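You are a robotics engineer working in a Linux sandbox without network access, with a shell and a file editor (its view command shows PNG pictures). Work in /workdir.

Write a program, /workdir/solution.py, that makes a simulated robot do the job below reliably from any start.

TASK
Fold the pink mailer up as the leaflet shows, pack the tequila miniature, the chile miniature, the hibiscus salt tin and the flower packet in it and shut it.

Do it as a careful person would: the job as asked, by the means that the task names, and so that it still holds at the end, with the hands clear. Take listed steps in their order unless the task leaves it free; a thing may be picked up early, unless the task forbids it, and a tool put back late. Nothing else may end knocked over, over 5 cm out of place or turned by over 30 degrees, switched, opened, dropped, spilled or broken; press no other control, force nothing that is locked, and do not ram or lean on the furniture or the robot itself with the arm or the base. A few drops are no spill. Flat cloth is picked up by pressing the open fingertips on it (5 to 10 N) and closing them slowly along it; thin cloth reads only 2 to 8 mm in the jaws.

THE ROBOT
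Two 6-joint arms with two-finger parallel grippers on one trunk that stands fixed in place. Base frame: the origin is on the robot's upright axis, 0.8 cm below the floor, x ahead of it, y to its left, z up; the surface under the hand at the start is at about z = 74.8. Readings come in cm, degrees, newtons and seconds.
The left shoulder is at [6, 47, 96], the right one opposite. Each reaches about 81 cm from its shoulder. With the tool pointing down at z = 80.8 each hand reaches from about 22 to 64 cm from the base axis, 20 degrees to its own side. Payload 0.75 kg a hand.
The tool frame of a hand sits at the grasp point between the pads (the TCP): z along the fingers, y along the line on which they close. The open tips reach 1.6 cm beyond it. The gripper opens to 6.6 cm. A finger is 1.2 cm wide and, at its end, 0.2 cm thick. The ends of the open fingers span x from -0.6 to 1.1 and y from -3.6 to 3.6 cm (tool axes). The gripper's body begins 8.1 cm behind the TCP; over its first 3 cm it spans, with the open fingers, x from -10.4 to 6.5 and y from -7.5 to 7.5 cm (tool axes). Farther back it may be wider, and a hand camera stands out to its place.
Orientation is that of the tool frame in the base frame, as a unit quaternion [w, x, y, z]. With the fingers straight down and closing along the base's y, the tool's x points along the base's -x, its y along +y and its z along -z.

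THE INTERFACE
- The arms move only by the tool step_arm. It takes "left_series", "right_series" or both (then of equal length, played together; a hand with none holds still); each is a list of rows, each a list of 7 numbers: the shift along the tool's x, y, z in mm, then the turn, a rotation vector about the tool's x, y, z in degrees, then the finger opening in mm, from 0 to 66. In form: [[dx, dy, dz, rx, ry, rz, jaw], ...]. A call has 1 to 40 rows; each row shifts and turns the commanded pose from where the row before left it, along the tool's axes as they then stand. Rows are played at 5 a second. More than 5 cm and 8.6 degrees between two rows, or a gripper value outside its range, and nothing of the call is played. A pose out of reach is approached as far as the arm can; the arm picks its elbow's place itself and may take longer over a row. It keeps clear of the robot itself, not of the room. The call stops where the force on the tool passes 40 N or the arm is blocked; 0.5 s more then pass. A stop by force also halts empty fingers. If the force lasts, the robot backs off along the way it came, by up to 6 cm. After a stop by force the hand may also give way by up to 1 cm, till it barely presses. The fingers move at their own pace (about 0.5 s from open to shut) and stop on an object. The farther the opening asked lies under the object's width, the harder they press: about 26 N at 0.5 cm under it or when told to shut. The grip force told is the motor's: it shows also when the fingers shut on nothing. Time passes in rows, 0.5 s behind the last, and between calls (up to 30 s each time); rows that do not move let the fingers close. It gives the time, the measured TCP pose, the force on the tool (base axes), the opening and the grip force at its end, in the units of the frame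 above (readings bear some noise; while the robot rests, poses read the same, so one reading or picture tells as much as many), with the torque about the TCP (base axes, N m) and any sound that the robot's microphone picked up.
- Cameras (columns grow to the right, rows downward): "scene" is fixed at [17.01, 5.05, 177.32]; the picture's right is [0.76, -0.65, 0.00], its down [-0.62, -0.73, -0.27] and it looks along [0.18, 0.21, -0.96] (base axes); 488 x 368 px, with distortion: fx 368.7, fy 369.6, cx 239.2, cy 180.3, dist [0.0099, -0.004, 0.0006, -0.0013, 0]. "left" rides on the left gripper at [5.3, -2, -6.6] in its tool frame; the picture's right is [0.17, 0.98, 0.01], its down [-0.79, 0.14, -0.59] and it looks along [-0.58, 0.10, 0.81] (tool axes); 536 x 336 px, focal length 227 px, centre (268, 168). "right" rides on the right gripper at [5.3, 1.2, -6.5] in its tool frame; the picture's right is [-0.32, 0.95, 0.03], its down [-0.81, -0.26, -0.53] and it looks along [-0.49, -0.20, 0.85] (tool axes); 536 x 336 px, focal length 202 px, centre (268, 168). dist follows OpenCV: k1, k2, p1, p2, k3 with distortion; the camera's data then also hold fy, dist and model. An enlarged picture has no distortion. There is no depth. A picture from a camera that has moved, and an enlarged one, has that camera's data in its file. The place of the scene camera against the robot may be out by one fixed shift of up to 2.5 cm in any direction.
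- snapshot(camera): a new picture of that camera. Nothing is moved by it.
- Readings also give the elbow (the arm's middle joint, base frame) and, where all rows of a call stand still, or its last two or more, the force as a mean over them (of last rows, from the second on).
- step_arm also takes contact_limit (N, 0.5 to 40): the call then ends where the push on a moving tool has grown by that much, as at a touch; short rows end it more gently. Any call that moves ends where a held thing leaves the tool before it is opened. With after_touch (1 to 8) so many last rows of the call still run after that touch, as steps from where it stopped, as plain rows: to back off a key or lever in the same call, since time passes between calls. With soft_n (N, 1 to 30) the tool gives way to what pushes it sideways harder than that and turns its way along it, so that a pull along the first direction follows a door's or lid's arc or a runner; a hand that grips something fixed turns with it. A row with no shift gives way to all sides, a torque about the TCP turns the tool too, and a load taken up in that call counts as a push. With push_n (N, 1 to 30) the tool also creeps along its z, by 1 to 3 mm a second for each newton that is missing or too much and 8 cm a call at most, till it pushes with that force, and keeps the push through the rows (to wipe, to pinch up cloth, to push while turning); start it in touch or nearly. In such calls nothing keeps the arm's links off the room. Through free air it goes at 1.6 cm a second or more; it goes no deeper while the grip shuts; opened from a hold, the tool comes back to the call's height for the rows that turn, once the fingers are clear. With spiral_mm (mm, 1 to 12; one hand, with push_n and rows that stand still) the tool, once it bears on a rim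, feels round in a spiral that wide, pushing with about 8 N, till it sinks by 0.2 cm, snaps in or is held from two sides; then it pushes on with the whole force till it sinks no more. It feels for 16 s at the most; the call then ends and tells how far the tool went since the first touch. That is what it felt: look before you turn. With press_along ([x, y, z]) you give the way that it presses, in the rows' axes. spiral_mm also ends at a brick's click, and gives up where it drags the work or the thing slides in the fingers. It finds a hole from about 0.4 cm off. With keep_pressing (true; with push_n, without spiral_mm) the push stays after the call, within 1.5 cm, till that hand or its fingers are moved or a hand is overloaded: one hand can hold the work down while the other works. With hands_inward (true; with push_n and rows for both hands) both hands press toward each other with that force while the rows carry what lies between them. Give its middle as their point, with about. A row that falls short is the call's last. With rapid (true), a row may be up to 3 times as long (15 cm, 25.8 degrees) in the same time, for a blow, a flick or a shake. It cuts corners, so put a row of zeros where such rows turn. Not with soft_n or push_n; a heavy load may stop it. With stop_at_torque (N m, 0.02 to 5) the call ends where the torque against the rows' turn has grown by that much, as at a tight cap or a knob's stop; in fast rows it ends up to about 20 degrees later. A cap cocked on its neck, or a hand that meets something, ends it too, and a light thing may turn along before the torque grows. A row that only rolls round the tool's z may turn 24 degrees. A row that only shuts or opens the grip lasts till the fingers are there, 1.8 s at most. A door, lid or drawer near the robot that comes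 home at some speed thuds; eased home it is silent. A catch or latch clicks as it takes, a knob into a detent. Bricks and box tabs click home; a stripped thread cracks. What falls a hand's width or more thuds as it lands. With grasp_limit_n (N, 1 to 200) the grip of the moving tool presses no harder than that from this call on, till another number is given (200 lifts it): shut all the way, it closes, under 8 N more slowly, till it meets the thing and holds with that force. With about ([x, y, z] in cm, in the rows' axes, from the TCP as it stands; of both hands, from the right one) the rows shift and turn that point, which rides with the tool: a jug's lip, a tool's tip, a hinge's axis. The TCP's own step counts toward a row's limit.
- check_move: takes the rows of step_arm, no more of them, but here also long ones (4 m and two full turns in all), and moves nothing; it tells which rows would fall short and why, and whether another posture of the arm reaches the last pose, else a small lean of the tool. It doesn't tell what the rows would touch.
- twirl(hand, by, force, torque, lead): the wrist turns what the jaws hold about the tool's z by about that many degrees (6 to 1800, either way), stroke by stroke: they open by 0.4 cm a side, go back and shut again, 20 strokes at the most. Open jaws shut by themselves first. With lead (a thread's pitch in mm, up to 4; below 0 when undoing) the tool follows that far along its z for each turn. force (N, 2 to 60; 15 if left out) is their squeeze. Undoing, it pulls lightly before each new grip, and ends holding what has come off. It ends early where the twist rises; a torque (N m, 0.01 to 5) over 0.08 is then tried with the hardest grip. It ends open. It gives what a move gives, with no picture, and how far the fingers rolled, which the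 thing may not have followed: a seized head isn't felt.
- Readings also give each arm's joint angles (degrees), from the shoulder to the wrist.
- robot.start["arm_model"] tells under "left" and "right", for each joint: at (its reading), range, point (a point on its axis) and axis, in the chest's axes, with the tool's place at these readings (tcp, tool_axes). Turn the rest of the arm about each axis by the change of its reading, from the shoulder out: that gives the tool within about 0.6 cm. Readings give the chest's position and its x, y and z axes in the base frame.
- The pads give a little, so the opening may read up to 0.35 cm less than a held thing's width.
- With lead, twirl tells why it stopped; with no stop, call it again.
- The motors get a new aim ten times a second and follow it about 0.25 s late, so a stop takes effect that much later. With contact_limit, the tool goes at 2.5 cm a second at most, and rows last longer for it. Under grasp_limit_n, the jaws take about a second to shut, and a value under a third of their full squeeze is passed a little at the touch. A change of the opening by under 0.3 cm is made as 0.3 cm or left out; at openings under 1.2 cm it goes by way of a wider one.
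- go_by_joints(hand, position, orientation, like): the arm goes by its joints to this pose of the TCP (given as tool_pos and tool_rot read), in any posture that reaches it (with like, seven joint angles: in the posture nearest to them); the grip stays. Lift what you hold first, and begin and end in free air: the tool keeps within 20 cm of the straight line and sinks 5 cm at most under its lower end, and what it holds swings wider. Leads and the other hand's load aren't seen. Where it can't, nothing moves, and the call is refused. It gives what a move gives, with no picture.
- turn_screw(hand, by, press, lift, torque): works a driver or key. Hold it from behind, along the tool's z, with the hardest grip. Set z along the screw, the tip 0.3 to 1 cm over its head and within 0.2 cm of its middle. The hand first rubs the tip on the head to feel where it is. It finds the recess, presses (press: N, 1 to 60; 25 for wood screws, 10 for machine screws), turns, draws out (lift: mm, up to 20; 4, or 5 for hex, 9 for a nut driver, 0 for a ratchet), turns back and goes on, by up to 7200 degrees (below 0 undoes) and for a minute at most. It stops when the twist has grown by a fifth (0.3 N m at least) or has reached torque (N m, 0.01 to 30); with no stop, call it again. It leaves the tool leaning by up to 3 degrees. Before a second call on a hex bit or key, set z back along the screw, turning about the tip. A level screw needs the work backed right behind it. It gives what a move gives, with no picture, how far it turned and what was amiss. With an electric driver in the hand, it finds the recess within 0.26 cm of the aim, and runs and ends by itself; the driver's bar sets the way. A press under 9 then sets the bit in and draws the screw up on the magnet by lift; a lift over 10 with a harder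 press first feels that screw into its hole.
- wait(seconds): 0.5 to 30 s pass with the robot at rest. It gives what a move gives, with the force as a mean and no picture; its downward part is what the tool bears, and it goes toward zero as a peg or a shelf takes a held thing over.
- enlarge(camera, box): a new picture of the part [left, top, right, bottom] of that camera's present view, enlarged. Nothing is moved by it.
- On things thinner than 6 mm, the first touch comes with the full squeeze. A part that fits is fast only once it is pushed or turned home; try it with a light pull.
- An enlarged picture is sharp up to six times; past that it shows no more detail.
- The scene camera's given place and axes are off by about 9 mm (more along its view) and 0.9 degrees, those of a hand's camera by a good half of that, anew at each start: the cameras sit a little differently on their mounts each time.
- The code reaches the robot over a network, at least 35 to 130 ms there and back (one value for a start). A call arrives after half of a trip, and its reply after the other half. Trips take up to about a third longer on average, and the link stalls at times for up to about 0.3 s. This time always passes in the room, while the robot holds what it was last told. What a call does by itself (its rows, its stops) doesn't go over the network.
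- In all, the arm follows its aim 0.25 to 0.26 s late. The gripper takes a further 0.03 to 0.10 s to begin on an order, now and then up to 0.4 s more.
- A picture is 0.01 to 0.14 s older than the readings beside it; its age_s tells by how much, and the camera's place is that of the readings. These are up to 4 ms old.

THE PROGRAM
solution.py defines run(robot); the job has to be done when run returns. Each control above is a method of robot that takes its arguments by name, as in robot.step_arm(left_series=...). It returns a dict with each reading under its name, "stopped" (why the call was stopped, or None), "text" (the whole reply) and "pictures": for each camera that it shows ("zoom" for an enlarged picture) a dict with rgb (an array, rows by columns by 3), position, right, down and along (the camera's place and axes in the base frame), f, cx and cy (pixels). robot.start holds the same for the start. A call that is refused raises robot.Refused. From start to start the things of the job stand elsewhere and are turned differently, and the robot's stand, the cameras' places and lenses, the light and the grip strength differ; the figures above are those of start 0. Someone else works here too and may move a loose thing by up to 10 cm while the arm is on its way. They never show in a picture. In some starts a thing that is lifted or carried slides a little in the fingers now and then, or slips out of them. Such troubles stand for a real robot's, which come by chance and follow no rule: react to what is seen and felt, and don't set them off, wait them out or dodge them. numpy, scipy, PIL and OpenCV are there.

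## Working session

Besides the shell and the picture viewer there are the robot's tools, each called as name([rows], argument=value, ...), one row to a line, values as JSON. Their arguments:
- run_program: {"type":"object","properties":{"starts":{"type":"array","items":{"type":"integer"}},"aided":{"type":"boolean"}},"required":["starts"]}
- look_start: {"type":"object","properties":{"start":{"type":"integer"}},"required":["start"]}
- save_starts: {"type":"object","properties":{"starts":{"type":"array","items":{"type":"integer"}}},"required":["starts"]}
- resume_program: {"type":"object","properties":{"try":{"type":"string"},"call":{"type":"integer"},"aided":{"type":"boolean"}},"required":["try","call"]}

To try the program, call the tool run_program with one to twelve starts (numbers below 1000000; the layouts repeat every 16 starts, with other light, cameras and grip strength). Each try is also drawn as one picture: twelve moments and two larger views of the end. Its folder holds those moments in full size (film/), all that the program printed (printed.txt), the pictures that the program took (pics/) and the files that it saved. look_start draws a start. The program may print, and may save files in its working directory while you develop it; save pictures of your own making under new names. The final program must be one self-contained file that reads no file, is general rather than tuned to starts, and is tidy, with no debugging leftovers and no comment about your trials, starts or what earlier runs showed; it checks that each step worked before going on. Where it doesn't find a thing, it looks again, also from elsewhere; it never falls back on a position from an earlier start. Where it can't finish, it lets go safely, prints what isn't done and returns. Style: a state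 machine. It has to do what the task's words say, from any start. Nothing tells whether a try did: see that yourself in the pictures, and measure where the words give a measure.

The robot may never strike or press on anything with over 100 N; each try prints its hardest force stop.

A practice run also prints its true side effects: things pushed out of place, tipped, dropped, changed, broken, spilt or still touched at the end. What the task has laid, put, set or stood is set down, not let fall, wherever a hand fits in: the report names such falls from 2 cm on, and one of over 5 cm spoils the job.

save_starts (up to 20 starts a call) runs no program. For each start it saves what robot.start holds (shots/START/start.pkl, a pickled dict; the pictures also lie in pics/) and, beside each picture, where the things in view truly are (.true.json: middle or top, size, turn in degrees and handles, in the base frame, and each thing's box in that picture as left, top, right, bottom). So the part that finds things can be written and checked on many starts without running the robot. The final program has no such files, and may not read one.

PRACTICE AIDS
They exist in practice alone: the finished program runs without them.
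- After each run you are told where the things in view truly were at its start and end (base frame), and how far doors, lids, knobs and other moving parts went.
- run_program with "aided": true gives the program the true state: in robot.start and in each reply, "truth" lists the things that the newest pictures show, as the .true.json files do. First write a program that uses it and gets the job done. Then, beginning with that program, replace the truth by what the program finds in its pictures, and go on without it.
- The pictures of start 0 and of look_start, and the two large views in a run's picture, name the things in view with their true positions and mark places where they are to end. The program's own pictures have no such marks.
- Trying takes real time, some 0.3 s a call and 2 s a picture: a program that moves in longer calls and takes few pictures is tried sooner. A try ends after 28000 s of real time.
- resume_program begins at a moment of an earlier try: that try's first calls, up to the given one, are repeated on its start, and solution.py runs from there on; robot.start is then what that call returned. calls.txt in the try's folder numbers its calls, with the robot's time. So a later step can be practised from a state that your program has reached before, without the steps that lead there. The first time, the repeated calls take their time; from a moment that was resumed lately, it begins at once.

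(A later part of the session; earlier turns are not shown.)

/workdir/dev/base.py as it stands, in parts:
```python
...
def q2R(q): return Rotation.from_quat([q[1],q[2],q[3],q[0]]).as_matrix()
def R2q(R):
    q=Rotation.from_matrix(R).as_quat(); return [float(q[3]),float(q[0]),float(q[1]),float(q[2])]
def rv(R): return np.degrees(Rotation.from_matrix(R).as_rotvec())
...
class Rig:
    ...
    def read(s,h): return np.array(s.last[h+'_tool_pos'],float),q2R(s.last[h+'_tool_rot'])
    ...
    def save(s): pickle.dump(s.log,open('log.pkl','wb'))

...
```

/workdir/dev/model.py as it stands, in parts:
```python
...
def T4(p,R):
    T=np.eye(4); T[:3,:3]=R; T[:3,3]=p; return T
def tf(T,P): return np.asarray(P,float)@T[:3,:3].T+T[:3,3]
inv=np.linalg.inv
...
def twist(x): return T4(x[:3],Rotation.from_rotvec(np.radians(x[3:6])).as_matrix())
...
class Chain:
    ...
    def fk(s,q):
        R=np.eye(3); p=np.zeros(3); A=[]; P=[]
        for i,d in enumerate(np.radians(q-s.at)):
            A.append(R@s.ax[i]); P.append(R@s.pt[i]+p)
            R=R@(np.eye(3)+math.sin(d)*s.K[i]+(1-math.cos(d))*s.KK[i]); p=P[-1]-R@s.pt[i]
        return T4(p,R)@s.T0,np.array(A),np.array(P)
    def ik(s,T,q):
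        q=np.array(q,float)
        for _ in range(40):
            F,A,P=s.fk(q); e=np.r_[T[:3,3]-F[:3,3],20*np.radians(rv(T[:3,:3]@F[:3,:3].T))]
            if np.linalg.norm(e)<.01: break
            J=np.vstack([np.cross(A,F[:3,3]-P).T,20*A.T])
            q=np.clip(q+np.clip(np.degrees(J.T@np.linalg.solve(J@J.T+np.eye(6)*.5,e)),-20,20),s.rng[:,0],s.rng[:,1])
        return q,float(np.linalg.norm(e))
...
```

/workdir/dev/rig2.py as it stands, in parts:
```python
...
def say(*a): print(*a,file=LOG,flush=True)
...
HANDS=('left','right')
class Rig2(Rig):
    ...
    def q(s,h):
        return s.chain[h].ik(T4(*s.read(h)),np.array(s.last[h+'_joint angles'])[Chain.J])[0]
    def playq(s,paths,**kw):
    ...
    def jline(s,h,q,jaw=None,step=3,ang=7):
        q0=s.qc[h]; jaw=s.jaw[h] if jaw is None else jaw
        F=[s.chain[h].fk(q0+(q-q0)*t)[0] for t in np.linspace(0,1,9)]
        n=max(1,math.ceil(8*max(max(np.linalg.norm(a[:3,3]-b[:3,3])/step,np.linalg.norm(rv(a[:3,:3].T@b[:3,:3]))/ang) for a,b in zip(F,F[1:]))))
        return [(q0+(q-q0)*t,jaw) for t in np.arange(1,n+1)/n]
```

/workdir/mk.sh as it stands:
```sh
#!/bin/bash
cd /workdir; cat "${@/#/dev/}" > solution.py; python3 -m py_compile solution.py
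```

View /workdir/v/a.png

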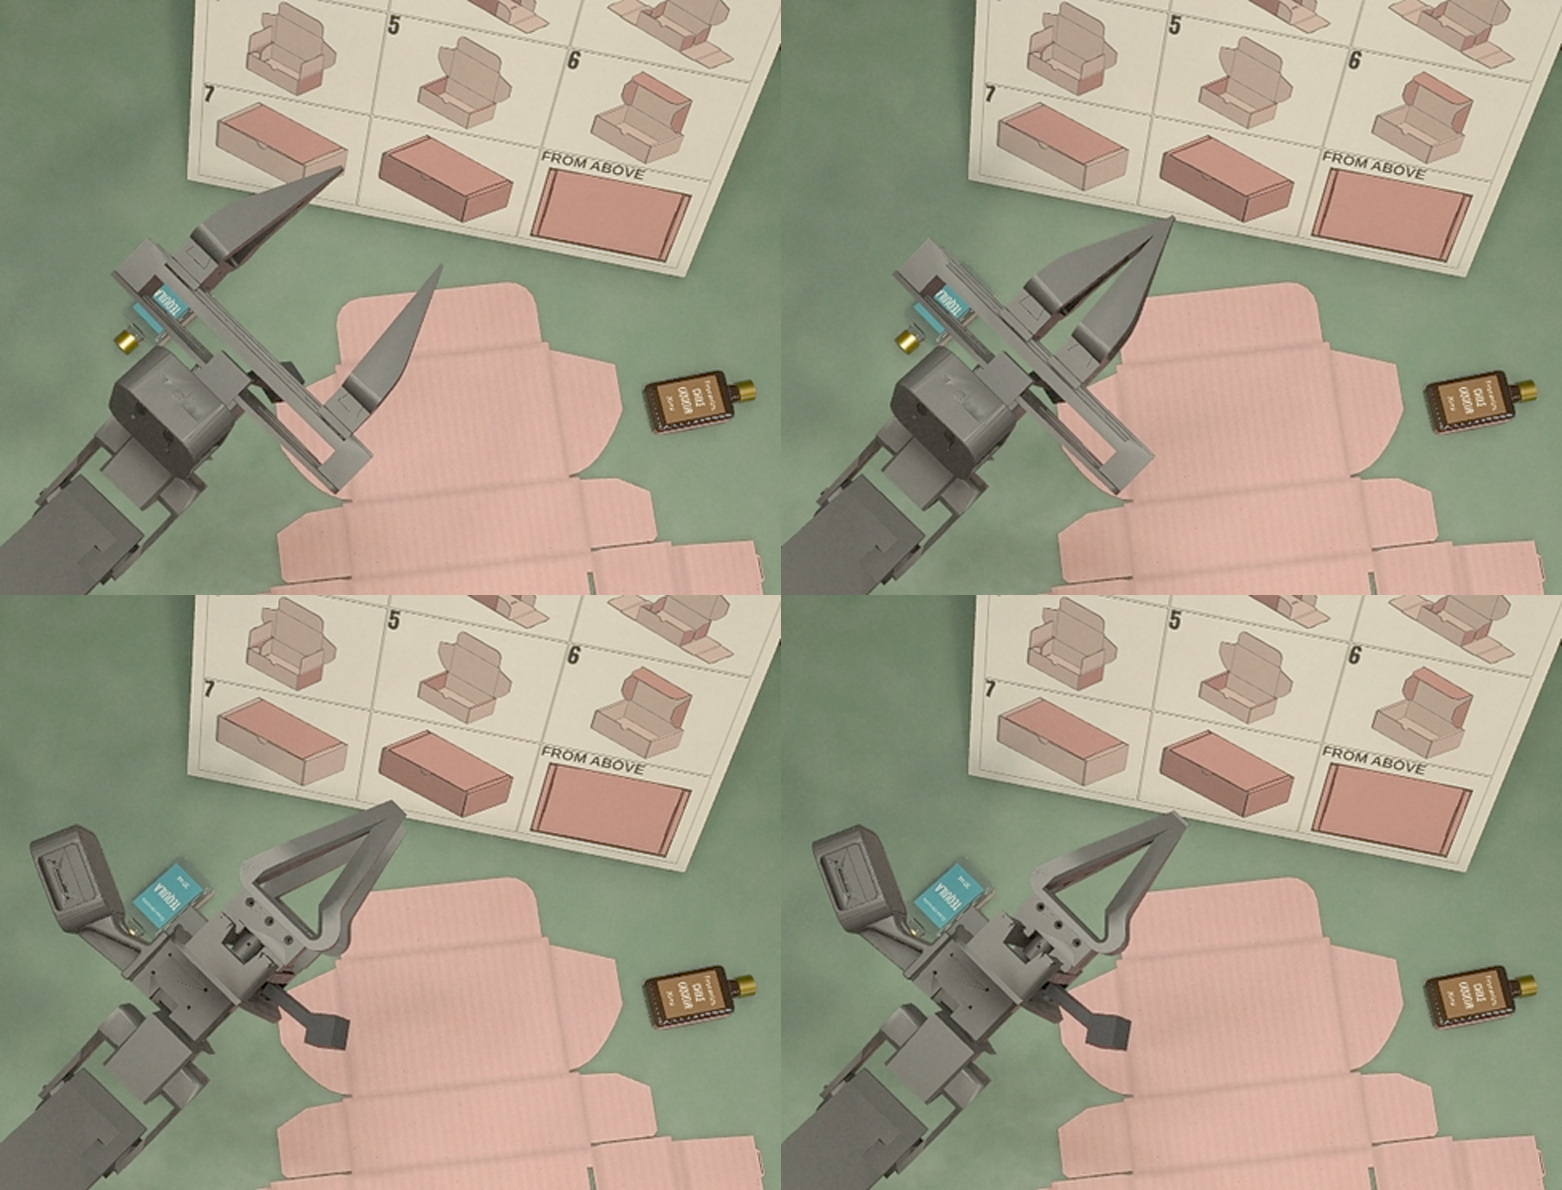

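```bash
cd /workdir; cat > dev/an5.py <<'EOF'
import sys,glob
exec(open('dev/base.py').read()+open('dev/model.py').read())
from scipy.optimize import least_squares
np.set_printoptions(precision=2,suppress=True,linewidth=200)
D=pickle.load(open('v/cal.pkl','rb'))
def torque(ch,q):
    F,A,P=ch.fk(q)
    ms=[(1,.79,P[1]+.7*(P[2]-P[1])),(2,.32,(P[2]+P[3])/2),(3,.41,(P[3]+P[4])/2),(4,.12,P[4]+.45*(P[5]-P[4])),(5,.85,tf(F,[-1.7,0,-8.5]))]
    return np.array([sum(m*9.81*np.cross(c-P[j],[0,0,-1])@A[j] for k,m,c in ms if k>=j)/100 for j in range(6)])
for (d,h),(am,TB,obs,pic) in D.items():
    ch=Chain(am,np.array([0,0,96.]),np.eye(3)); tq=[torque(ch,o[0]) for o in obs]
    Ms=[inv(o[1])@o[2] for o in obs]; M=Ms[0]
    print(d,h, np.std([m[:3,3] for m in Ms],0))
    for name,mask in (('off',[1]*6+[0]*12),('off+k',[1]*6+[0,1,1,1,1,1]+[0]*6),('off+k+b',[1]*6+[0,1,1,1,1,1]+[0,0,0,1,1,1])):
        mask=np.array(mask)
        def res(x):
            r=[]; y=x[:18]*mask
            for o,t,M in zip(obs,tq,Ms):
                F=ch.fk(o[0]+y[:6]+y[6:12]*t+y[12:18]*np.tanh(t/.05))[0]
                E=TB@twist(np.r_[x[24:27],0,0,x[27]])@inv(o[3])@inv(twist(x[18:24]))@inv(M)
                r.append(np.r_[(E[:3,3]-F[:3,3])/.05,rv(F[:3,:3].T@E[:3,:3])/.15])
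            return np.r_[np.ravel(r),x[:18]/5,x[18:24]/.5,x[24:27]/.05,x[27]/.3]
        s=least_squares(res,np.zeros(28)); r=s.fun[:-28].reshape(-1,6)*[.05,.05,.05,.15,.15,.15]
        print('  ',name,r.std(0),'a',s.x[:6],'k',s.x[7:12],'b',s.x[15:18],'cam',s.x[18:24])
EOF
python3 dev/an5.py
```

```text
runs/005_start10 left [0.02 0.02 0.02]
   off [0.1  0.1  0.09 0.23 0.29 0.15] a [-1.58  0.05 -0.09  2.35  1.69  2.71] k [ 0.  0.  0. -0.  0.] b [-0.  0.  0.] cam [-0.12 -0.02 -0.19  0.03  0.08  0.07]
   off+k [0.1  0.1  0.09 0.23 0.29 0.13] a [-1.56  0.19 -0.17  2.34  1.69  2.74] k [-0.01  0.   -0.08 -0.04  1.79] b [-0. -0.  0.] cam [-0.12 -0.02 -0.2   0.03  0.08  0.07]
   off+k+b [0.1  0.1  0.09 0.23 0.29 0.12] a [-1.56  0.19 -0.15  2.34  1.7   2.75] k [-0.01 -0.   -0.05 -0.21  4.31] b [-0.01  0.05 -0.19] cam [-0.12 -0.02 -0.2   0.04  0.08  0.08]
runs/005_start10 right [0.02 0.02 0.01]
   off [0.05 0.04 0.09 0.12 0.06 0.05] a [-1.47 -0.47  0.71  3.39 -0.16 -6.38] k [-0.  0. -0. -0. -0.] b [ 0. -0. -0.] cam [-0.11 -0.35 -0.61 -0.09 -0.23 -0.26]
   off+k [0.06 0.04 0.07 0.12 0.08 0.04] a [-1.47 -1.15  1.28  3.38 -0.16 -6.32] k [ 0.06 -0.1  -0.08  0.    0.16] b [ 0. -0.  0.] cam [-0.11 -0.34 -0.62 -0.07 -0.22 -0.27]
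   off+k+b [0.06 0.04 0.07 0.12 0.08 0.04] a [-1.47 -1.16  1.28  3.38 -0.16 -6.32] k [ 0.06 -0.1  -0.12  0.1  -0.31] b [ 0.02 -0.04  0.03] cam [-0.11 -0.34 -0.62 -0.07 -0.22 -0.27]
runs/005_start14 left [0.02 0.02 0.02]
   off [0.07 0.06 0.06 0.22 0.13 0.11] a [-0.89 -0.3   0.18  2.35 -0.12 -0.67] k [-0.  0. -0. -0.  0.] b [0. 0. 0.] cam [ 0.31 -0.66 -0.77 -0.11 -0.32 -0.21]
   off+k [0.07 0.06 0.06 0.22 0.13 0.1 ] a [-0.88 -0.23  0.28  2.35 -0.11 -0.65] k [-0.01 -0.03 -0.   -0.07  0.82] b [ 0.  0. -0.] cam [ 0.31 -0.66 -0.77 -0.11 -0.32 -0.21]
   off+k+b [0.07 0.06 0.06 0.22 0.13 0.1 ] a [-0.88 -0.23  0.28  2.35 -0.11 -0.65] k [-0.01 -0.03 -0.02 -0.08  2.32] b [ 0.01  0.   -0.11] cam [ 0.31 -0.66 -0.77 -0.11 -0.32 -0.21]
runs/005_start14 right [0.01 0.02 0.02]
   off [0.04 0.05 0.05 0.13 0.11 0.08] a [ 1.59  0.62 -0.45 -5.19  0.39  2.42] k [-0.  0.  0.  0.  0.] b [ 0. -0.  0.] cam [-0.11  0.02  0.03  0.06  0.26  0.22]
   off+k [0.04 0.04 0.05 0.14 0.12 0.09] a [ 1.59  0.49  0.11 -5.2   0.38  2.44] k [ 0.02 -0.14 -0.01  0.13  0.21] b [ 0. -0. -0.] cam [-0.11  0.02  0.02  0.06  0.27  0.22]
   off+k+b [0.04 0.04 0.05 0.13 0.11 0.09] a [ 1.6   0.49  0.12 -5.2   0.41  2.44] k [ 0.02 -0.14 -0.08  0.16 -0.08] b [ 0.03 -0.04  0.02] cam [-0.11  0.02  0.02  0.06  0.27  0.22]
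runs/005_start6 left [0.02 0.02 0.02]
   off [0.08 0.08 0.06 0.32 0.25 0.14] a [ 1.29  0.32 -0.34 -4.15  1.01 -1.29] k [ 0. -0. -0. -0. -0.] b [ 0. -0. -0.] cam [-0.02  0.11  0.24 -0.29 -0.2  -0.11]
   off+k [0.08 0.08 0.06 0.26 0.22 0.12] a [ 1.3   0.38 -0.3  -4.14  1.06 -1.28] k [-0.01 -0.02  0.47  0.39  2.15] b [ 0.  0. -0.] cam [-0.02  0.07  0.33 -0.35 -0.19 -0.09]
   off+k+b [0.08 0.08 0.06 0.26 0.21 0.13] a [ 1.3   0.36 -0.29 -4.14  1.06 -1.28] k [-0.01 -0.03  0.32  0.49  4.49] b [ 0.06 -0.03 -0.17] cam [-0.02  0.07  0.33 -0.35 -0.2  -0.1 ]
runs/005_start6 right [0.01 0.02 0.02]
   off [0.08 0.05 0.05 0.17 0.11 0.06] a [-0.23 -0.26  0.22  0.33  0.33 -1.22] k [-0. -0. -0. -0.  0.] b [-0.  0. -0.] cam [ 0.35 -0.13  0.72 -0.09 -0.02 -0.05]
   off+k [0.08 0.04 0.04 0.17 0.11 0.06] a [-0.23 -0.4   0.71  0.34  0.38 -1.21] k [ 0.02 -0.13  0.03 -0.04  0.26] b [-0. -0.  0.] cam [ 0.36 -0.13  0.71 -0.09 -0.03 -0.05]
   off+k+b [0.07 0.04 0.05 0.18 0.11 0.06] a [-0.23 -0.41  0.71  0.34  0.38 -1.21] k [ 0.02 -0.13 -0.17 -0.07  1.06] b [ 0.07  0.01 -0.06] cam [ 0.36 -0.13  0.71 -0.08 -0.03 -0.05]
```

```bash
cd /workdir; cat > dev/an6.py <<'EOF'
import sys,glob
exec(open('dev/base.py').read()+open('dev/model.py').read())
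from scipy.optimize import least_squares
np.set_printoptions(precision=2,suppress=True,linewidth=200)
D=pickle.load(open('v/cal.pkl','rb'))
exec('def torque'+open('dev/an5.py').read().split('def torque')[1].split('for (d,h)')[0])
for (d,h),(am,TB,obs,pic) in D.items():
    ch=Chain(am,np.array([0,0,96.]),np.eye(3)); tq=np.array([torque(ch,o[0]) for o in obs])
    Ms=[inv(o[1])@o[2] for o in obs]; Q=np.array([o[0] for o in obs]); sg=np.sign(np.diff(Q,axis=0,prepend=Q[:1]))
    print(d,h)
    for name,F1,F2 in (('dir',sg,0*sg),('sincos',np.sin(np.radians(Q)),np.cos(np.radians(Q))),('k,b',tq,np.sign(tq))):
        def res(x):
            r=[]; y=x[:18]
            for o,f1,f2,M in zip(obs,F1,F2,Ms):
                F=ch.fk(o[0]+y[:6]+y[6:12]*f1+y[12:18]*f2)[0]
                E=TB@twist(np.r_[x[24:27],0,0,x[27]])@inv(o[3])@inv(twist(x[18:24]))@inv(M)
                r.append(np.r_[(E[:3,3]-F[:3,3])/.05,rv(F[:3,:3].T@E[:3,:3])/.15])
            return np.r_[np.ravel(r),x[:18]/5,x[18:24]/.5,x[24:27]/.05,x[27]/.3]
        s=least_squares(res,np.zeros(28),loss='soft_l1'); r=s.fun[:-28].reshape(-1,6)*[.05,.05,.05,.15,.15,.15]
        print('  ',name,np.median(abs(r),0)*1.5,'a',s.x[:6],'f1',s.x[6:12],'f2',s.x[12:18])
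    w=np.argsort(-np.linalg.norm(r[:,3:],axis=1))[:3]
    for i in w: print('      ',i,r[i],obs[i][4],Q[i].round())
EOF
python3 dev/an6.py
```

```text
runs/005_start10 left
   dir [0.06 0.06 0.06 0.13 0.12 0.07] a [-1.65  0.21 -0.18  2.38  1.65  2.62] f1 [ 0.01 -0.03  0.01 -0.01 -0.03 -0.02] f2 [ 0.  0. -0. -0. -0. -0.]
   sincos [0.08 0.07 0.05 0.17 0.11 0.1 ] a [-1.46  0.82 -0.49  2.16  1.45  2.61] f1 [-0.19 -0.39  0.18  0.1   0.09  0.02] f2 [-0.01 -0.32  0.01  0.25  0.12  0.02]
   k,b [0.07 0.07 0.05 0.18 0.09 0.06] a [-1.62  0.22 -0.22  2.37  1.65  2.65] f1 [-0.   -0.02  0.05 -0.01  0.03  2.79] f2 [-0.    0.22 -0.22 -0.02  0.01 -0.06]
       19 [-0.12 -0.33  0.09 -0.14 -0.97 -0.16] 114 [23. 15. 95. 12. 75. 78.]
       18 [-0.01 -0.3   0.21  0.58 -0.8  -0.04] 95 [ 25.  27.  86.   5.  76. 128.]
       0 [-0.27  0.03  0.   -0.2   0.43 -0.43] 101 [  36.   48.   68.   32.   80. -156.]
runs/005_start10 right
   dir [0.05 0.04 0.04 0.13 0.04 0.05] a [-1.44 -0.6   0.84  3.37 -0.16 -6.38] f1 [ 0.02  0.03  0.    0.01 -0.   -0.  ] f2 [-0.  0. -0. -0. -0. -0.]
   sincos [0.06 0.04 0.06 0.14 0.08 0.05] a [-1.75 -1.7   1.18  3.2   0.02 -6.37] f1 [ 0.36  0.71 -0.17  0.05 -0.15  0.  ] f2 [-0.06  0.64 -0.03  0.18 -0.1  -0.01]
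   k,b [0.06 0.04 0.06 0.12 0.06 0.03] a [-1.44 -0.53  0.59  3.37 -0.19 -6.35] f1 [-0.    0.05 -0.07 -0.13  0.06  0.12] f2 [ 0.   -0.53  0.59  0.01 -0.02 -0.  ]
       0 [ 0.16  0.03  0.11 -0.31 -0.02  0.01] 166 [  46.   19.   97.   39.   53. -111.]
       24 [ 0.08  0.02  0.25 -0.13  0.25 -0.06] 119 [ 42.  16. 100.  -2.  31. -42.]
       12 [ 0.    0.11 -0.05  0.24  0.07  0.03] 126 [ 68.  47.  54. -27.  60.  37.]
runs/005_start14 left
   dir [0.04 0.04 0.04 0.13 0.11 0.09] a [-0.89 -0.36  0.22  2.36 -0.1  -0.72] f1 [0.04 0.03 0.03 0.02 0.05 0.03] f2 [-0.  0.  0.  0.  0.  0.]
   sincos [0.05 0.04 0.05 0.15 0.11 0.08] a [-1.19 -0.15  0.25  2.37 -0.22 -0.68] f1 [ 0.35  0.12 -0.07 -0.04  0.2   0.03] f2 [ 0.12 -0.29 -0.14 -0.04  0.01 -0.04]
   k,b [0.05 0.06 0.05 0.15 0.12 0.06] a [-0.88 -0.14  0.15  2.34 -0.11 -0.67] f1 [ 0.   -0.   -0.04 -0.03 -0.05  0.54] f2 [ 0.   -0.14  0.15  0.01  0.01  0.01]
       2 [ 0.17  0.19 -0.04 -0.71  0.25 -0.26] 95 [ 25.   4. 113.  16.  75. 123.]
       1 [ 0.08 -0.11  0.22  0.58  0.24  0.24] 104 [ 58.  22. 108. -53.  39.   5.]
       21 [-0.22  0.09 -0.03  0.41  0.12  0.21] 113 [ 31.   8. 114.   1.  68. 131.]
runs/005_start14 right
   dir [0.04 0.03 0.06 0.07 0.09 0.06] a [ 1.52  0.55 -0.27 -5.21  0.31  2.48] f1 [-0.01 -0.02 -0.03 -0.02 -0.03 -0.02] f2 [ 0.  0.  0. -0.  0. -0.]
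   sincos [0.05 0.05 0.05 0.06 0.12 0.07] a [ 1.78  0.34 -0.44 -5.11  0.66  2.47] f1 [-0.23  0.3   0.14 -0.07 -0.2  -0.03] f2 [-0.12  0.07 -0.12 -0.09 -0.23 -0.04]
   k,b [0.04 0.04 0.05 0.06 0.1  0.07] a [ 1.52  0.18  0.12 -5.2   0.33  2.47] f1 [-0.    0.02 -0.12 -0.07  0.18 -0.  ] f2 [-0.    0.18  0.12  0.03 -0.03  0.  ]
       18 [-0.03  0.06  0.1   0.43  0.14 -0.13] 163 [ 42.  16. 101.  -3.  30. -41.]
       25 [ 0.01  0.04  0.11  0.4   0.04 -0.06] 124 [ 46.  33.  81.   7.  46. -19.]
       9 [ 0.09 -0.03 -0.05 -0.07 -0.26 -0.11] 119 [ 55.  14. 114.   2.  22.  87.]
runs/005_start6 left
   dir [0.06 0.08 0.06 0.29 0.2  0.12] a [ 1.2   0.36 -0.29 -4.13  0.94 -1.28] f1 [ 0.01 -0.    0.03 -0.08 -0.02 -0.03] f2 [ 0. -0.  0.  0.  0. -0.]
   sincos [0.07 0.07 0.05 0.24 0.16 0.12] a [ 1.    0.62 -0.83 -3.91  1.88 -1.26] f1 [ 0.11 -0.14  0.48 -0.34 -0.92  0.02] f2 [ 0.22 -0.12 -0.12 -0.24 -0.4   0.01]
   k,b [0.07 0.07 0.06 0.24 0.16 0.09] a [ 1.21  0.29 -0.27 -4.13  0.91 -1.29] f1 [ 0.   -0.02  0.05  0.35  0.43  2.99] f2 [ 0.    0.29 -0.27  0.06 -0.03 -0.06]
       22 [-0.06 -0.25  0.06 -0.33 -0.79 -0.06] 112 [24. 16. 95. 12. 75. 78.]
       13 [ 0.13 -0.07 -0.01 -0.67  0.06 -0.04] 85 [ 52.  24. 105. -54.  48. 145.]
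       21 [ 0.   -0.02  0.12  0.31 -0.35  0.14] 113 [ 25.  26.  86.   5.  76. 128.]
runs/005_start6 right
   dir [0.05 0.03 0.04 0.11 0.09 0.04] a [-0.22 -0.21  0.12  0.33  0.4  -1.2 ] f1 [ 0.03  0.03  0.06 -0.02 -0.   -0.01] f2 [-0. -0.  0.  0. -0.  0.]
   sincos [0.06 0.03 0.04 0.12 0.07 0.06] a [-0.3  -0.26 -0.    0.3   0.48 -1.22] f1 [ 0.14  0.27  0.12 -0.06  0.02 -0.02] f2 [-0.07 -0.09 -0.23  0.03 -0.1  -0.04]
   k,b [0.06 0.04 0.04 0.12 0.08 0.05] a [-0.22 -0.17  0.32  0.33  0.38 -1.19] f1 [-0.    0.01 -0.12 -0.13 -0.01  0.8 ] f2 [-0.   -0.17  0.32  0.06 -0.01 -0.03]
       2 [ 0.26 -0.08 -0.07 -0.45 -0.   -0.12] 81 [ 65.  42.  62. -37.  57.  41.]
       24 [ 0.03 -0.11 -0.01 -0.37  0.18 -0.03] 96 [47. 52. 42.  8. 82. 48.]
       8 [-0.15  0.03  0.02  0.36 -0.09 -0.14] 104 [ 59.  27.  79. -25.  71.  27.]
```

```bash
cd /workdir; cat > dev/e4.py <<'EOF'
def run(robot):
    g=Rig2(robot)
    q0={'left':np.array([30,25,85,10,60,0.]),'right':np.array([50,25,85,10,60,0.])}
    g.playq({h:g.jline(h,q0[h]) for h in HANDS})
    def rep(tag): say(tag,*[np.round(g.qc[h]-g.q(h),2) for h in HANDS],g.last['left_contact_force'])
    rep('arrive')
    for i in range(3): g.playq({h:g.jline(h,q0[h]) for h in HANDS}); rep('stay')
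    d=np.array([1,-1,1,1,1,1.])
    for t in list(np.arange(.3,3.1,.3))+list(np.arange(2.7,-.1,-.3))+[3,6,9,12,15,12,9,6,3,0]:
        g.playq({h:g.jline(h,q0[h]+t*d) for h in HANDS}); rep('%5.1f'%t)
    for t in (10,0,10,0):
        g.playq({h:g.jline(h,q0[h]+t*d,step=.5,ang=1) for h in HANDS}); rep('slow%5.1f'%t)
    g.last=robot.wait(seconds=3); rep('wait')
    g.last=robot.wait(seconds=10); rep('wait')
    say(robot.check_move(left_series=[[0,0,10,0,0,0,66],[-900,0,0,0,0,0,66]])['text'])
    p,R=g.cmd['left']; g.last=robot.go_by_joints(hand='left',position=[float(x) for x in p],orientation=R2q(R)); rep('gbj'); say(g.last['text'][-300:])
    g.save()
EOF
./mk.sh base.py model.py rig2.py e4.py
```

```text
(no output)
```

run_program(starts=[10])

```text
start 10: the program ran to its end; ended at 72 s after 42 calls; force stops 0; side effects: none; picture: runs/006_start10/film.png
truly, at the start (base frame, cm): pink mailer middle [30.3, 8.0, 74.7], turned -76.0 degrees; tequila miniature middle [53.4, 36.9, 75.3], turned 51.0 degrees; pink mailer inside top [30.7, 8.1, 74.8], turned -76.0 degrees; chile miniature middle [51.8, -7.4, 75.3], turned -161.0 degrees; hibiscus salt tin middle [52.5, -20.4, 75.4], turned 7.0 degrees; flower packet middle [41.9, 55.5, 75.4], turned -126.0 degrees; pink mailer right front ear middle [24.7, -5.9, 74.7], turned to -0.0 degrees (shut 90.0, open 0.0); pink mailer right outer wall middle [33.4, -4.5, 74.7], turned to -0.0 degrees (shut 90.0, open 0.0); pink mailer right wall top middle [34.2, -7.8, 74.7], turned to 0.0 degrees (shut 90.0, open 0.0); pink mailer right inner wall middle [35.0, -11.0, 74.7], turned to 0.0 degrees (shut 90.0, open 0.0); pink mailer front wall middle [21.6, 5.9, 74.7], turned to 0.0 degrees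 (shut 90.0, open 0.0); pink mailer right back ear middle [41.8, -1.6, 74.7], turned to 0.0 degrees (shut 90.0, open 0.0); pink mailer left back ear middle [35.9, 21.9, 74.7], turned to 0.0 degrees (shut 90.0, open 0.0); pink mailer left lid wing middle [45.0, 22.9, 74.7], turned to 0.0 degrees (shut 90.0, open 0.0); pink mailer left inner wall middle [25.6, 27.1, 74.7], turned to 0.0 degrees (shut 90.0, open 0.0); pink mailer left wall top middle [26.4, 23.8, 74.7], turned to 0.0 degrees (shut 90.0, open 0.0)
truly, at the end (base frame, cm): pink mailer middle [30.3, 8.0, 74.7], turned -76.0 degrees; tequila miniature middle [53.4, 36.9, 75.3], turned 51.0 degrees; pink mailer inside top [30.7, 8.1, 74.8], turned -76.0 degrees; chile miniature middle [51.8, -7.4, 75.3], turned -161.0 degrees; hibiscus salt tin middle [52.5, -20.4, 75.4], turned 7.0 degrees; flower packet middle [41.9, 55.5, 75.4], turned -126.0 degrees; pink mailer left lid wing middle [45.0, 22.9, 74.7], turned to 0.0 degrees (shut 90.0, open 0.0); pink mailer right wall top middle [34.2, -7.8, 74.7], turned to 0.0 degrees (shut 90.0, open 0.0); pink mailer right outer wall middle [33.4, -4.5, 74.7], turned to -0.0 degrees (shut 90.0, open 0.0); pink mailer right inner wall middle [35.0, -11.0, 74.7], turned to 0.0 degrees (shut 90.0, open 0.0); pink mailer lid middle [47.5, 12.3, 74.7], turned to -0.0 degrees (shut 90.0, open 0.0); pink mailer right back ear middle [41.8, -1.6, 74.7], turned to 0.0 degrees (shut 90.0, open 0.0); pink mailer tuck flap middle [55.7, 14.3, 74.7], turned to -0.0 degrees (shut 90.0, open 0.0); pink mailer right front ear middle [24.7, -5.9, 74.7], turned to -0.0 degrees (shut 90.0, open 0.0); pink mailer left back ear middle [35.9, 21.9, 74.7], turned to 0.0 degrees (shut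 90.0, open 0.0); pink mailer back wall middle [39.0, 10.2, 74.7], turned to -0.0 degrees (shut 90.0, open 0.0)
truly, parts that move: pink mailer right front ear turns from 90 (shut) to 0 (open) degrees: -0 at the start, -0 to -0 on the way, -0 at the end; pink mailer right outer wall turns from 90 (shut) to 0 (open) degrees: -0 at the start, -0 to -0 on the way, -0 at the end; pink mailer right wall top turns from 90 (shut) to 0 (open) degrees: 0 at the start, 0 to 0 on the way, 0 at the end; pink mailer right inner wall turns from 90 (shut) to 0 (open) degrees: 0 at the start, 0 to 0 on the way, 0 at the end; pink mailer front wall turns from 90 (shut) to 0 (open) degrees: 0 at the start, 0 to 0 on the way, 0 at the end; pink mailer right back ear turns from 90 (shut) to 0 (open) degrees: 0 at the start, 0 to 0 on the way, 0 at the end; pink mailer left back ear turns from 90 (shut) to 0 (open) degrees: 0 at the start, 0 to 0 on the way, 0 at the end; pink mailer left lid wing turns from 90 (shut) to 0 (open) degrees: 0 at the start, 0 to 0 on the way, 0 at the end
```

```bash
cd /workdir; d=$(ls -d runs/* | tail -1); cat $d/out.txt
```

```text
arrive [ 0.05  0.23 -0.28  0.6  -0.26 -0.57] [-0.2   0.24  0.61 -0.05 -0.69 -0.25] [-7.5, 4.3, 0.8]
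stay [ 0.09  0.2  -0.27  0.35 -0.1  -0.29] [-0.2   0.27  0.45 -0.18 -0.52 -0.17] [-7.5, 5.5, 1.1]
stay [ 0.09  0.2  -0.27  0.35 -0.1  -0.29] [-0.2   0.27  0.45 -0.18 -0.52 -0.17] [-7.2, 4.6, 0.4]
stay [ 0.09  0.2  -0.27  0.35 -0.1  -0.29] [-0.2   0.27  0.45 -0.18 -0.52 -0.17] [-7.7, 4.7, 0.5]
  0.3 [ 0.25 -0.17  0.16  0.31 -0.22 -0.02] [ 0.09 -0.02  0.08  0.02  0.08  0.13] [-3.1, 1.6, 0.1]
  0.6 [ 0.1  -0.44  0.39  0.56 -0.26 -0.06] [ 0.35 -0.26  0.17 -0.04  0.05  0.48] [-1.7, 2.1, -0.4]
  0.9 [ 0.24 -0.76  0.55  0.13 -0.05  0.04] [ 0.26 -0.66  0.23 -0.07  0.03  0.43] [7.9, -4.3, -0.6]
  1.2 [ 0.18 -0.96  0.23  0.3   0.26  0.06] [ 0.32 -0.79  0.24 -0.19  0.17  0.66] [8.9, -3.8, -1.8]
  1.5 [ 0.18 -1.15  0.36  0.42  0.37  0.13] [ 0.15 -0.82  0.31  0.12 -0.25 -0.36] [8.2, -5.2, -1.8]
  1.8 [ 0.23 -1.16  0.56  0.37  0.04  0.13] [ 0.17 -0.87  0.42  0.28 -0.01 -0.13] [8.9, -3.9, -1.4]
  2.1 [ 0.2  -1.08  0.54  0.37  0.07  0.2 ] [ 0.24 -0.82  0.43  0.13 -0.15 -0.08] [10.3, -4.7, -1.8]
  2.4 [ 0.31 -1.25  0.7   0.13 -0.16  0.48] [ 0.3  -0.81  0.54  0.09 -0.37  0.06] [8.3, -4.5, -2.3]
  2.7 [ 0.29 -1.    0.23  0.14  0.26  0.61] [ 0.3  -0.9   0.58  0.03 -0.18  0.2 ] [8.6, -5.3, -0.5]
  3.0 [-0.04 -1.16  0.44  0.62  0.07 -0.32] [ 0.4  -0.84  0.52 -0.11 -0.15  0.38] [6.3, -4.5, -2.2]
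  2.7 [-0.26 -0.89  0.18  0.19 -0.22 -0.48] [ 0.11 -0.54  0.22 -0.3  -0.26  0.18] [3.6, -2.3, -1.5]
  2.4 [-0.23 -0.59 -0.1   0.03 -0.42 -0.37] [-0.22 -0.19 -0.16 -0.22  0.21 -0.22] [-3.9, 1.8, -2.7]
  2.1 [-0.3  -0.26 -0.32  0.07 -0.15 -0.42] [-0.27  0.05 -0.34 -0.43 -0.53 -0.15] [-4.8, 1.8, -1.2]
  1.8 [-0.27  0.09 -0.2   0.13 -0.26 -0.45] [-0.29  0.4  -0.71 -0.53 -0.11 -0.03] [-7.7, 5.0, -1.3]
  1.5 [-0.2   0.22 -0.16  0.01 -0.49 -0.46] [-0.43  0.45 -0.46 -0.08 -0.42 -0.4 ] [-7.3, 4.4, -1.1]
  1.2 [-0.27  0.43 -0.39  0.   -0.07 -0.45] [-0.23  0.35 -0.31 -0.35 -0.65 -0.21] [-6.8, 2.7, 0.4]
  0.9 [-0.26  0.27 -0.1   0.17 -0.6  -0.21] [-0.13  0.45 -0.6  -0.54 -0.46  0.16] [-8.3, 3.9, -0.4]
  0.6 [-0.13  0.28 -0.3  -0.25 -0.43  0.02] [-0.4   0.43 -0.55 -0.18 -0.31 -0.24] [-8.6, 4.2, -1.3]
  0.3 [-0.39  0.19 -0.19  0.29 -0.51 -0.21] [-0.34  0.25 -0.23 -0.27 -0.55 -0.12] [-8.1, 4.2, 0.1]
  0.0 [-0.33  0.1  -0.09  0.03 -0.51 -0.37] [-0.29  0.5  -0.52 -0.43 -0.47  0.01] [-7.6, 3.2, 0.1]
  3.0 [-0.01 -1.24  0.71  0.65 -0.05  0.14] [ 0.14 -0.86  0.43  0.23  0.09  0.38] [8.7, -4.8, -1.5]
  6.0 [-0.1  -1.07  0.59  0.61  0.09  0.02] [ 0.17 -0.93  0.77  0.17 -0.16  0.01] [8.4, -5.5, -1.3]
  9.0 [-0.03 -0.97  0.39  0.77  0.06  0.01] [ 0.25 -0.6   0.33  0.25  0.16  0.21] [7.2, -5.8, 0.2]
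 12.0 [ 0.13 -0.82  0.23  0.75  0.52  0.1 ] [ 0.28 -0.74  0.75  0.44 -0.12  0.22] [7.5, -5.5, -1.6]
 15.0 [ 0.04 -0.74  0.19  0.91  0.35  0.12] [-0.03 -0.35  0.29  0.47  0.27  0.12] [6.3, -6.3, -0.9]
 12.0 [-0.33  0.63 -0.74  0.29  0.1  -0.6 ] [-0.41  0.68 -0.65 -0.08 -0.11 -0.52] [-5.5, 5.2, -1.3]
  9.0 [-0.25  0.08  0.03  0.43 -0.61 -0.3 ] [-0.31  0.42 -0.19  0.11 -0.39 -0.67] [-6.8, 3.8, -0.1]
  6.0 [-0.3   0.31 -0.23  0.25 -0.46 -0.63] [-0.19  0.5  -0.24 -0.22 -0.78 -0.19] [-6.7, 5.0, -0.6]
  3.0 [-0.2   0.25 -0.46  0.07 -0.23 -0.32] [-0.19  0.6  -0.63 -0.27 -0.28 -0.44] [-6.7, 3.5, -1.2]
  0.0 [-0.26  0.17  0.03  0.07 -0.7  -0.59] [-0.34  0.41 -0.32 -0.35 -0.44 -0.29] [-7.9, 4.5, -0.3]
slow 10.0 [ 0.05 -0.77  0.16  0.7   0.47  0.04] [ 0.38 -0.79  0.62  0.17 -0.3   0.31] [7.1, -5.3, -0.6]
slow  0.0 [-0.31  0.34 -0.44 -0.08 -0.28 -0.27] [-0.29  0.63 -0.65 -0.23 -0.37 -0.43] [-8.8, 4.1, 0.2]
slow 10.0 [ 0.26 -1.05  0.54  0.72  0.03  0.3 ] [ 0.29 -0.58  0.4   0.41  0.18 -0.05] [7.4, -5.3, -0.6]
slow  0.0 [-0.23  0.22 -0.21  0.04 -0.53 -0.41] [-0.26  0.31 -0.37 -0.46 -0.5  -0.41] [-8.5, 3.7, 0.2]
wait [-0.24  0.27 -0.3   0.06 -0.37 -0.41] [-0.27  0.26 -0.43 -0.31 -0.35 -0.25] [-8.4, 4.3, -0.1]
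wait [-0.24  0.27 -0.3   0.06 -0.37 -0.41] [-0.27  0.26 -0.43 -0.31 -0.35 -0.25] [-8.4, 4.4, -0.3]
left hand would fall short: row 2 (row 2: the arm is stretched; short by 77.9 cm and 0.0 degrees; no clear posture reaches the last pose from here)
gbj [-0.23 -0.2  -0.41  0.13  0.16 -0.24] [-0.27  0.26 -0.43 -0.31 -0.35 -0.25] [1.5, -1.6, 3.6]
ntact_force: [-7.1, -6.9, 0.2]
right_torque: [-0.09, 0.11, -0.1]
right_opening: 6.6
right_grasp_force: 0.0
right_joint angles: [50.3, 24.8, 0.0, 85.3, 10.2, 60.4, 0.4]
right_elbow: [17.5, -33.21, 120.7]
chest position: [0.0, 0.01, 96.0]
chest axes: [[1.0, 0.0, 0.0], [0.0, 1.0, 0.0], [0.0, 0.0, 1.0]]
```

```bash
cd /workdir; cat > dev/an7.py <<'EOF'
import sys,glob
exec(open('dev/base.py').read()+open('dev/model.py').read())
np.set_printoptions(precision=2,suppress=True,linewidth=200)
for d in sorted(glob.glob('runs/005_*')):
    L=pickle.load(open(d+'/log.pkl','rb')); st=L[0]['start']
    for h in ('left','right'):
        ch=Chain(st['arm_model'][h],np.array([0,0,96.]),np.eye(3)); E=[];TQ=[]
        for e in L[1:]:
            if e['cam']!=h: continue
            s=e['state']; q=ch.ik(T4(s[h+'_tool_pos'],q2R(s[h+'_tool_rot'])),np.array(s[h+'_joint angles'])[Chain.J])[0]
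            qc=ch.ik(T4(*e['cmd'][h]),q)[0]; F,A,P=ch.fk(q)
            TQ.append(-(np.cross(A,F[:3,3]-P)/100@s[h+'_mean force']+A@s[h+'_torque'])); E.append(qc-q)
        E=np.array(E);TQ=np.array(TQ)
        c=np.array([np.polyfit(TQ[:,j],E[:,j],1) for j in range(6)])
        print(d,h,'deg/Nm',c[:,0],'bias',c[:,1],'sd',(E-TQ*c[:,0]-c[:,1]).std(0),'tq mean',TQ.mean(0),'sd',TQ.std(0))
EOF
python3 dev/an7.py
```

```text
runs/005_start10 left deg/Nm [ 0.04 -0.17  0.13  0.25  0.    4.07] bias [-0.02 -0.49  0.23  0.21 -0.03 -0.06] sd [0.22 0.59 0.3  0.35 0.28 0.29] tq mean [-0.11 -0.28  0.06  0.02  0.    0.02] sd [0.61 0.53 2.42 0.25 1.64 0.08]
runs/005_start10 right deg/Nm [ 0.03 -0.31  0.13 -0.16 -0.01  4.16] bias [ 0.05 -0.45  0.08 -0.03 -0.19 -0.07] sd [0.31 0.53 0.25 0.41 0.21 0.43] tq mean [ 0.08 -0.58 -0.3   0.01 -0.3   0.01] sd [0.62 0.83 2.85 0.24 2.1  0.1 ]
runs/005_start14 left deg/Nm [ 0.25  0.21  0.19 -0.15 -0.04  3.39] bias [ 0.1  -0.4   0.05  0.56 -0.16 -0.15] sd [0.3  0.5  0.23 0.34 0.21 0.42] tq mean [-0.01 -0.25  0.01 -0.06 -0.01  0.01] sd [0.52 0.69 2.11 0.24 1.3  0.1 ]
runs/005_start14 right deg/Nm [ 0.05 -0.32  0.1   0.11  0.05  1.72] bias [-0.06 -0.43 -0.02 -0.01 -0.13 -0.04] sd [0.24 0.65 0.41 0.38 0.31 0.36] tq mean [ 0.02 -0.76 -0.63 -0.04 -0.54 -0.  ] sd [0.66 0.6  2.88 0.19 2.12 0.08]
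runs/005_start6 left deg/Nm [ 0.1  -0.39  0.13  0.39  0.01  4.02] bias [-0.08 -0.6  -0.05  0.35  0.07 -0.14] sd [0.32 0.62 0.32 0.33 0.28 0.35] tq mean [-0.02 -0.36  0.02  0.    0.07  0.  ] sd [0.62 0.39 2.38 0.26 1.61 0.09]
runs/005_start6 right deg/Nm [ 0.2  -0.19  0.05  0.66  0.08  2.03] bias [-0.08 -0.4   0.33  0.21 -0.2  -0.16] sd [0.26 0.62 0.75 0.31 0.42 0.36] tq mean [ 0.24 -0.37  0.13 -0.07 -0.01 -0.01] sd [0.59 0.57 2.36 0.14 1.82 0.07]
```

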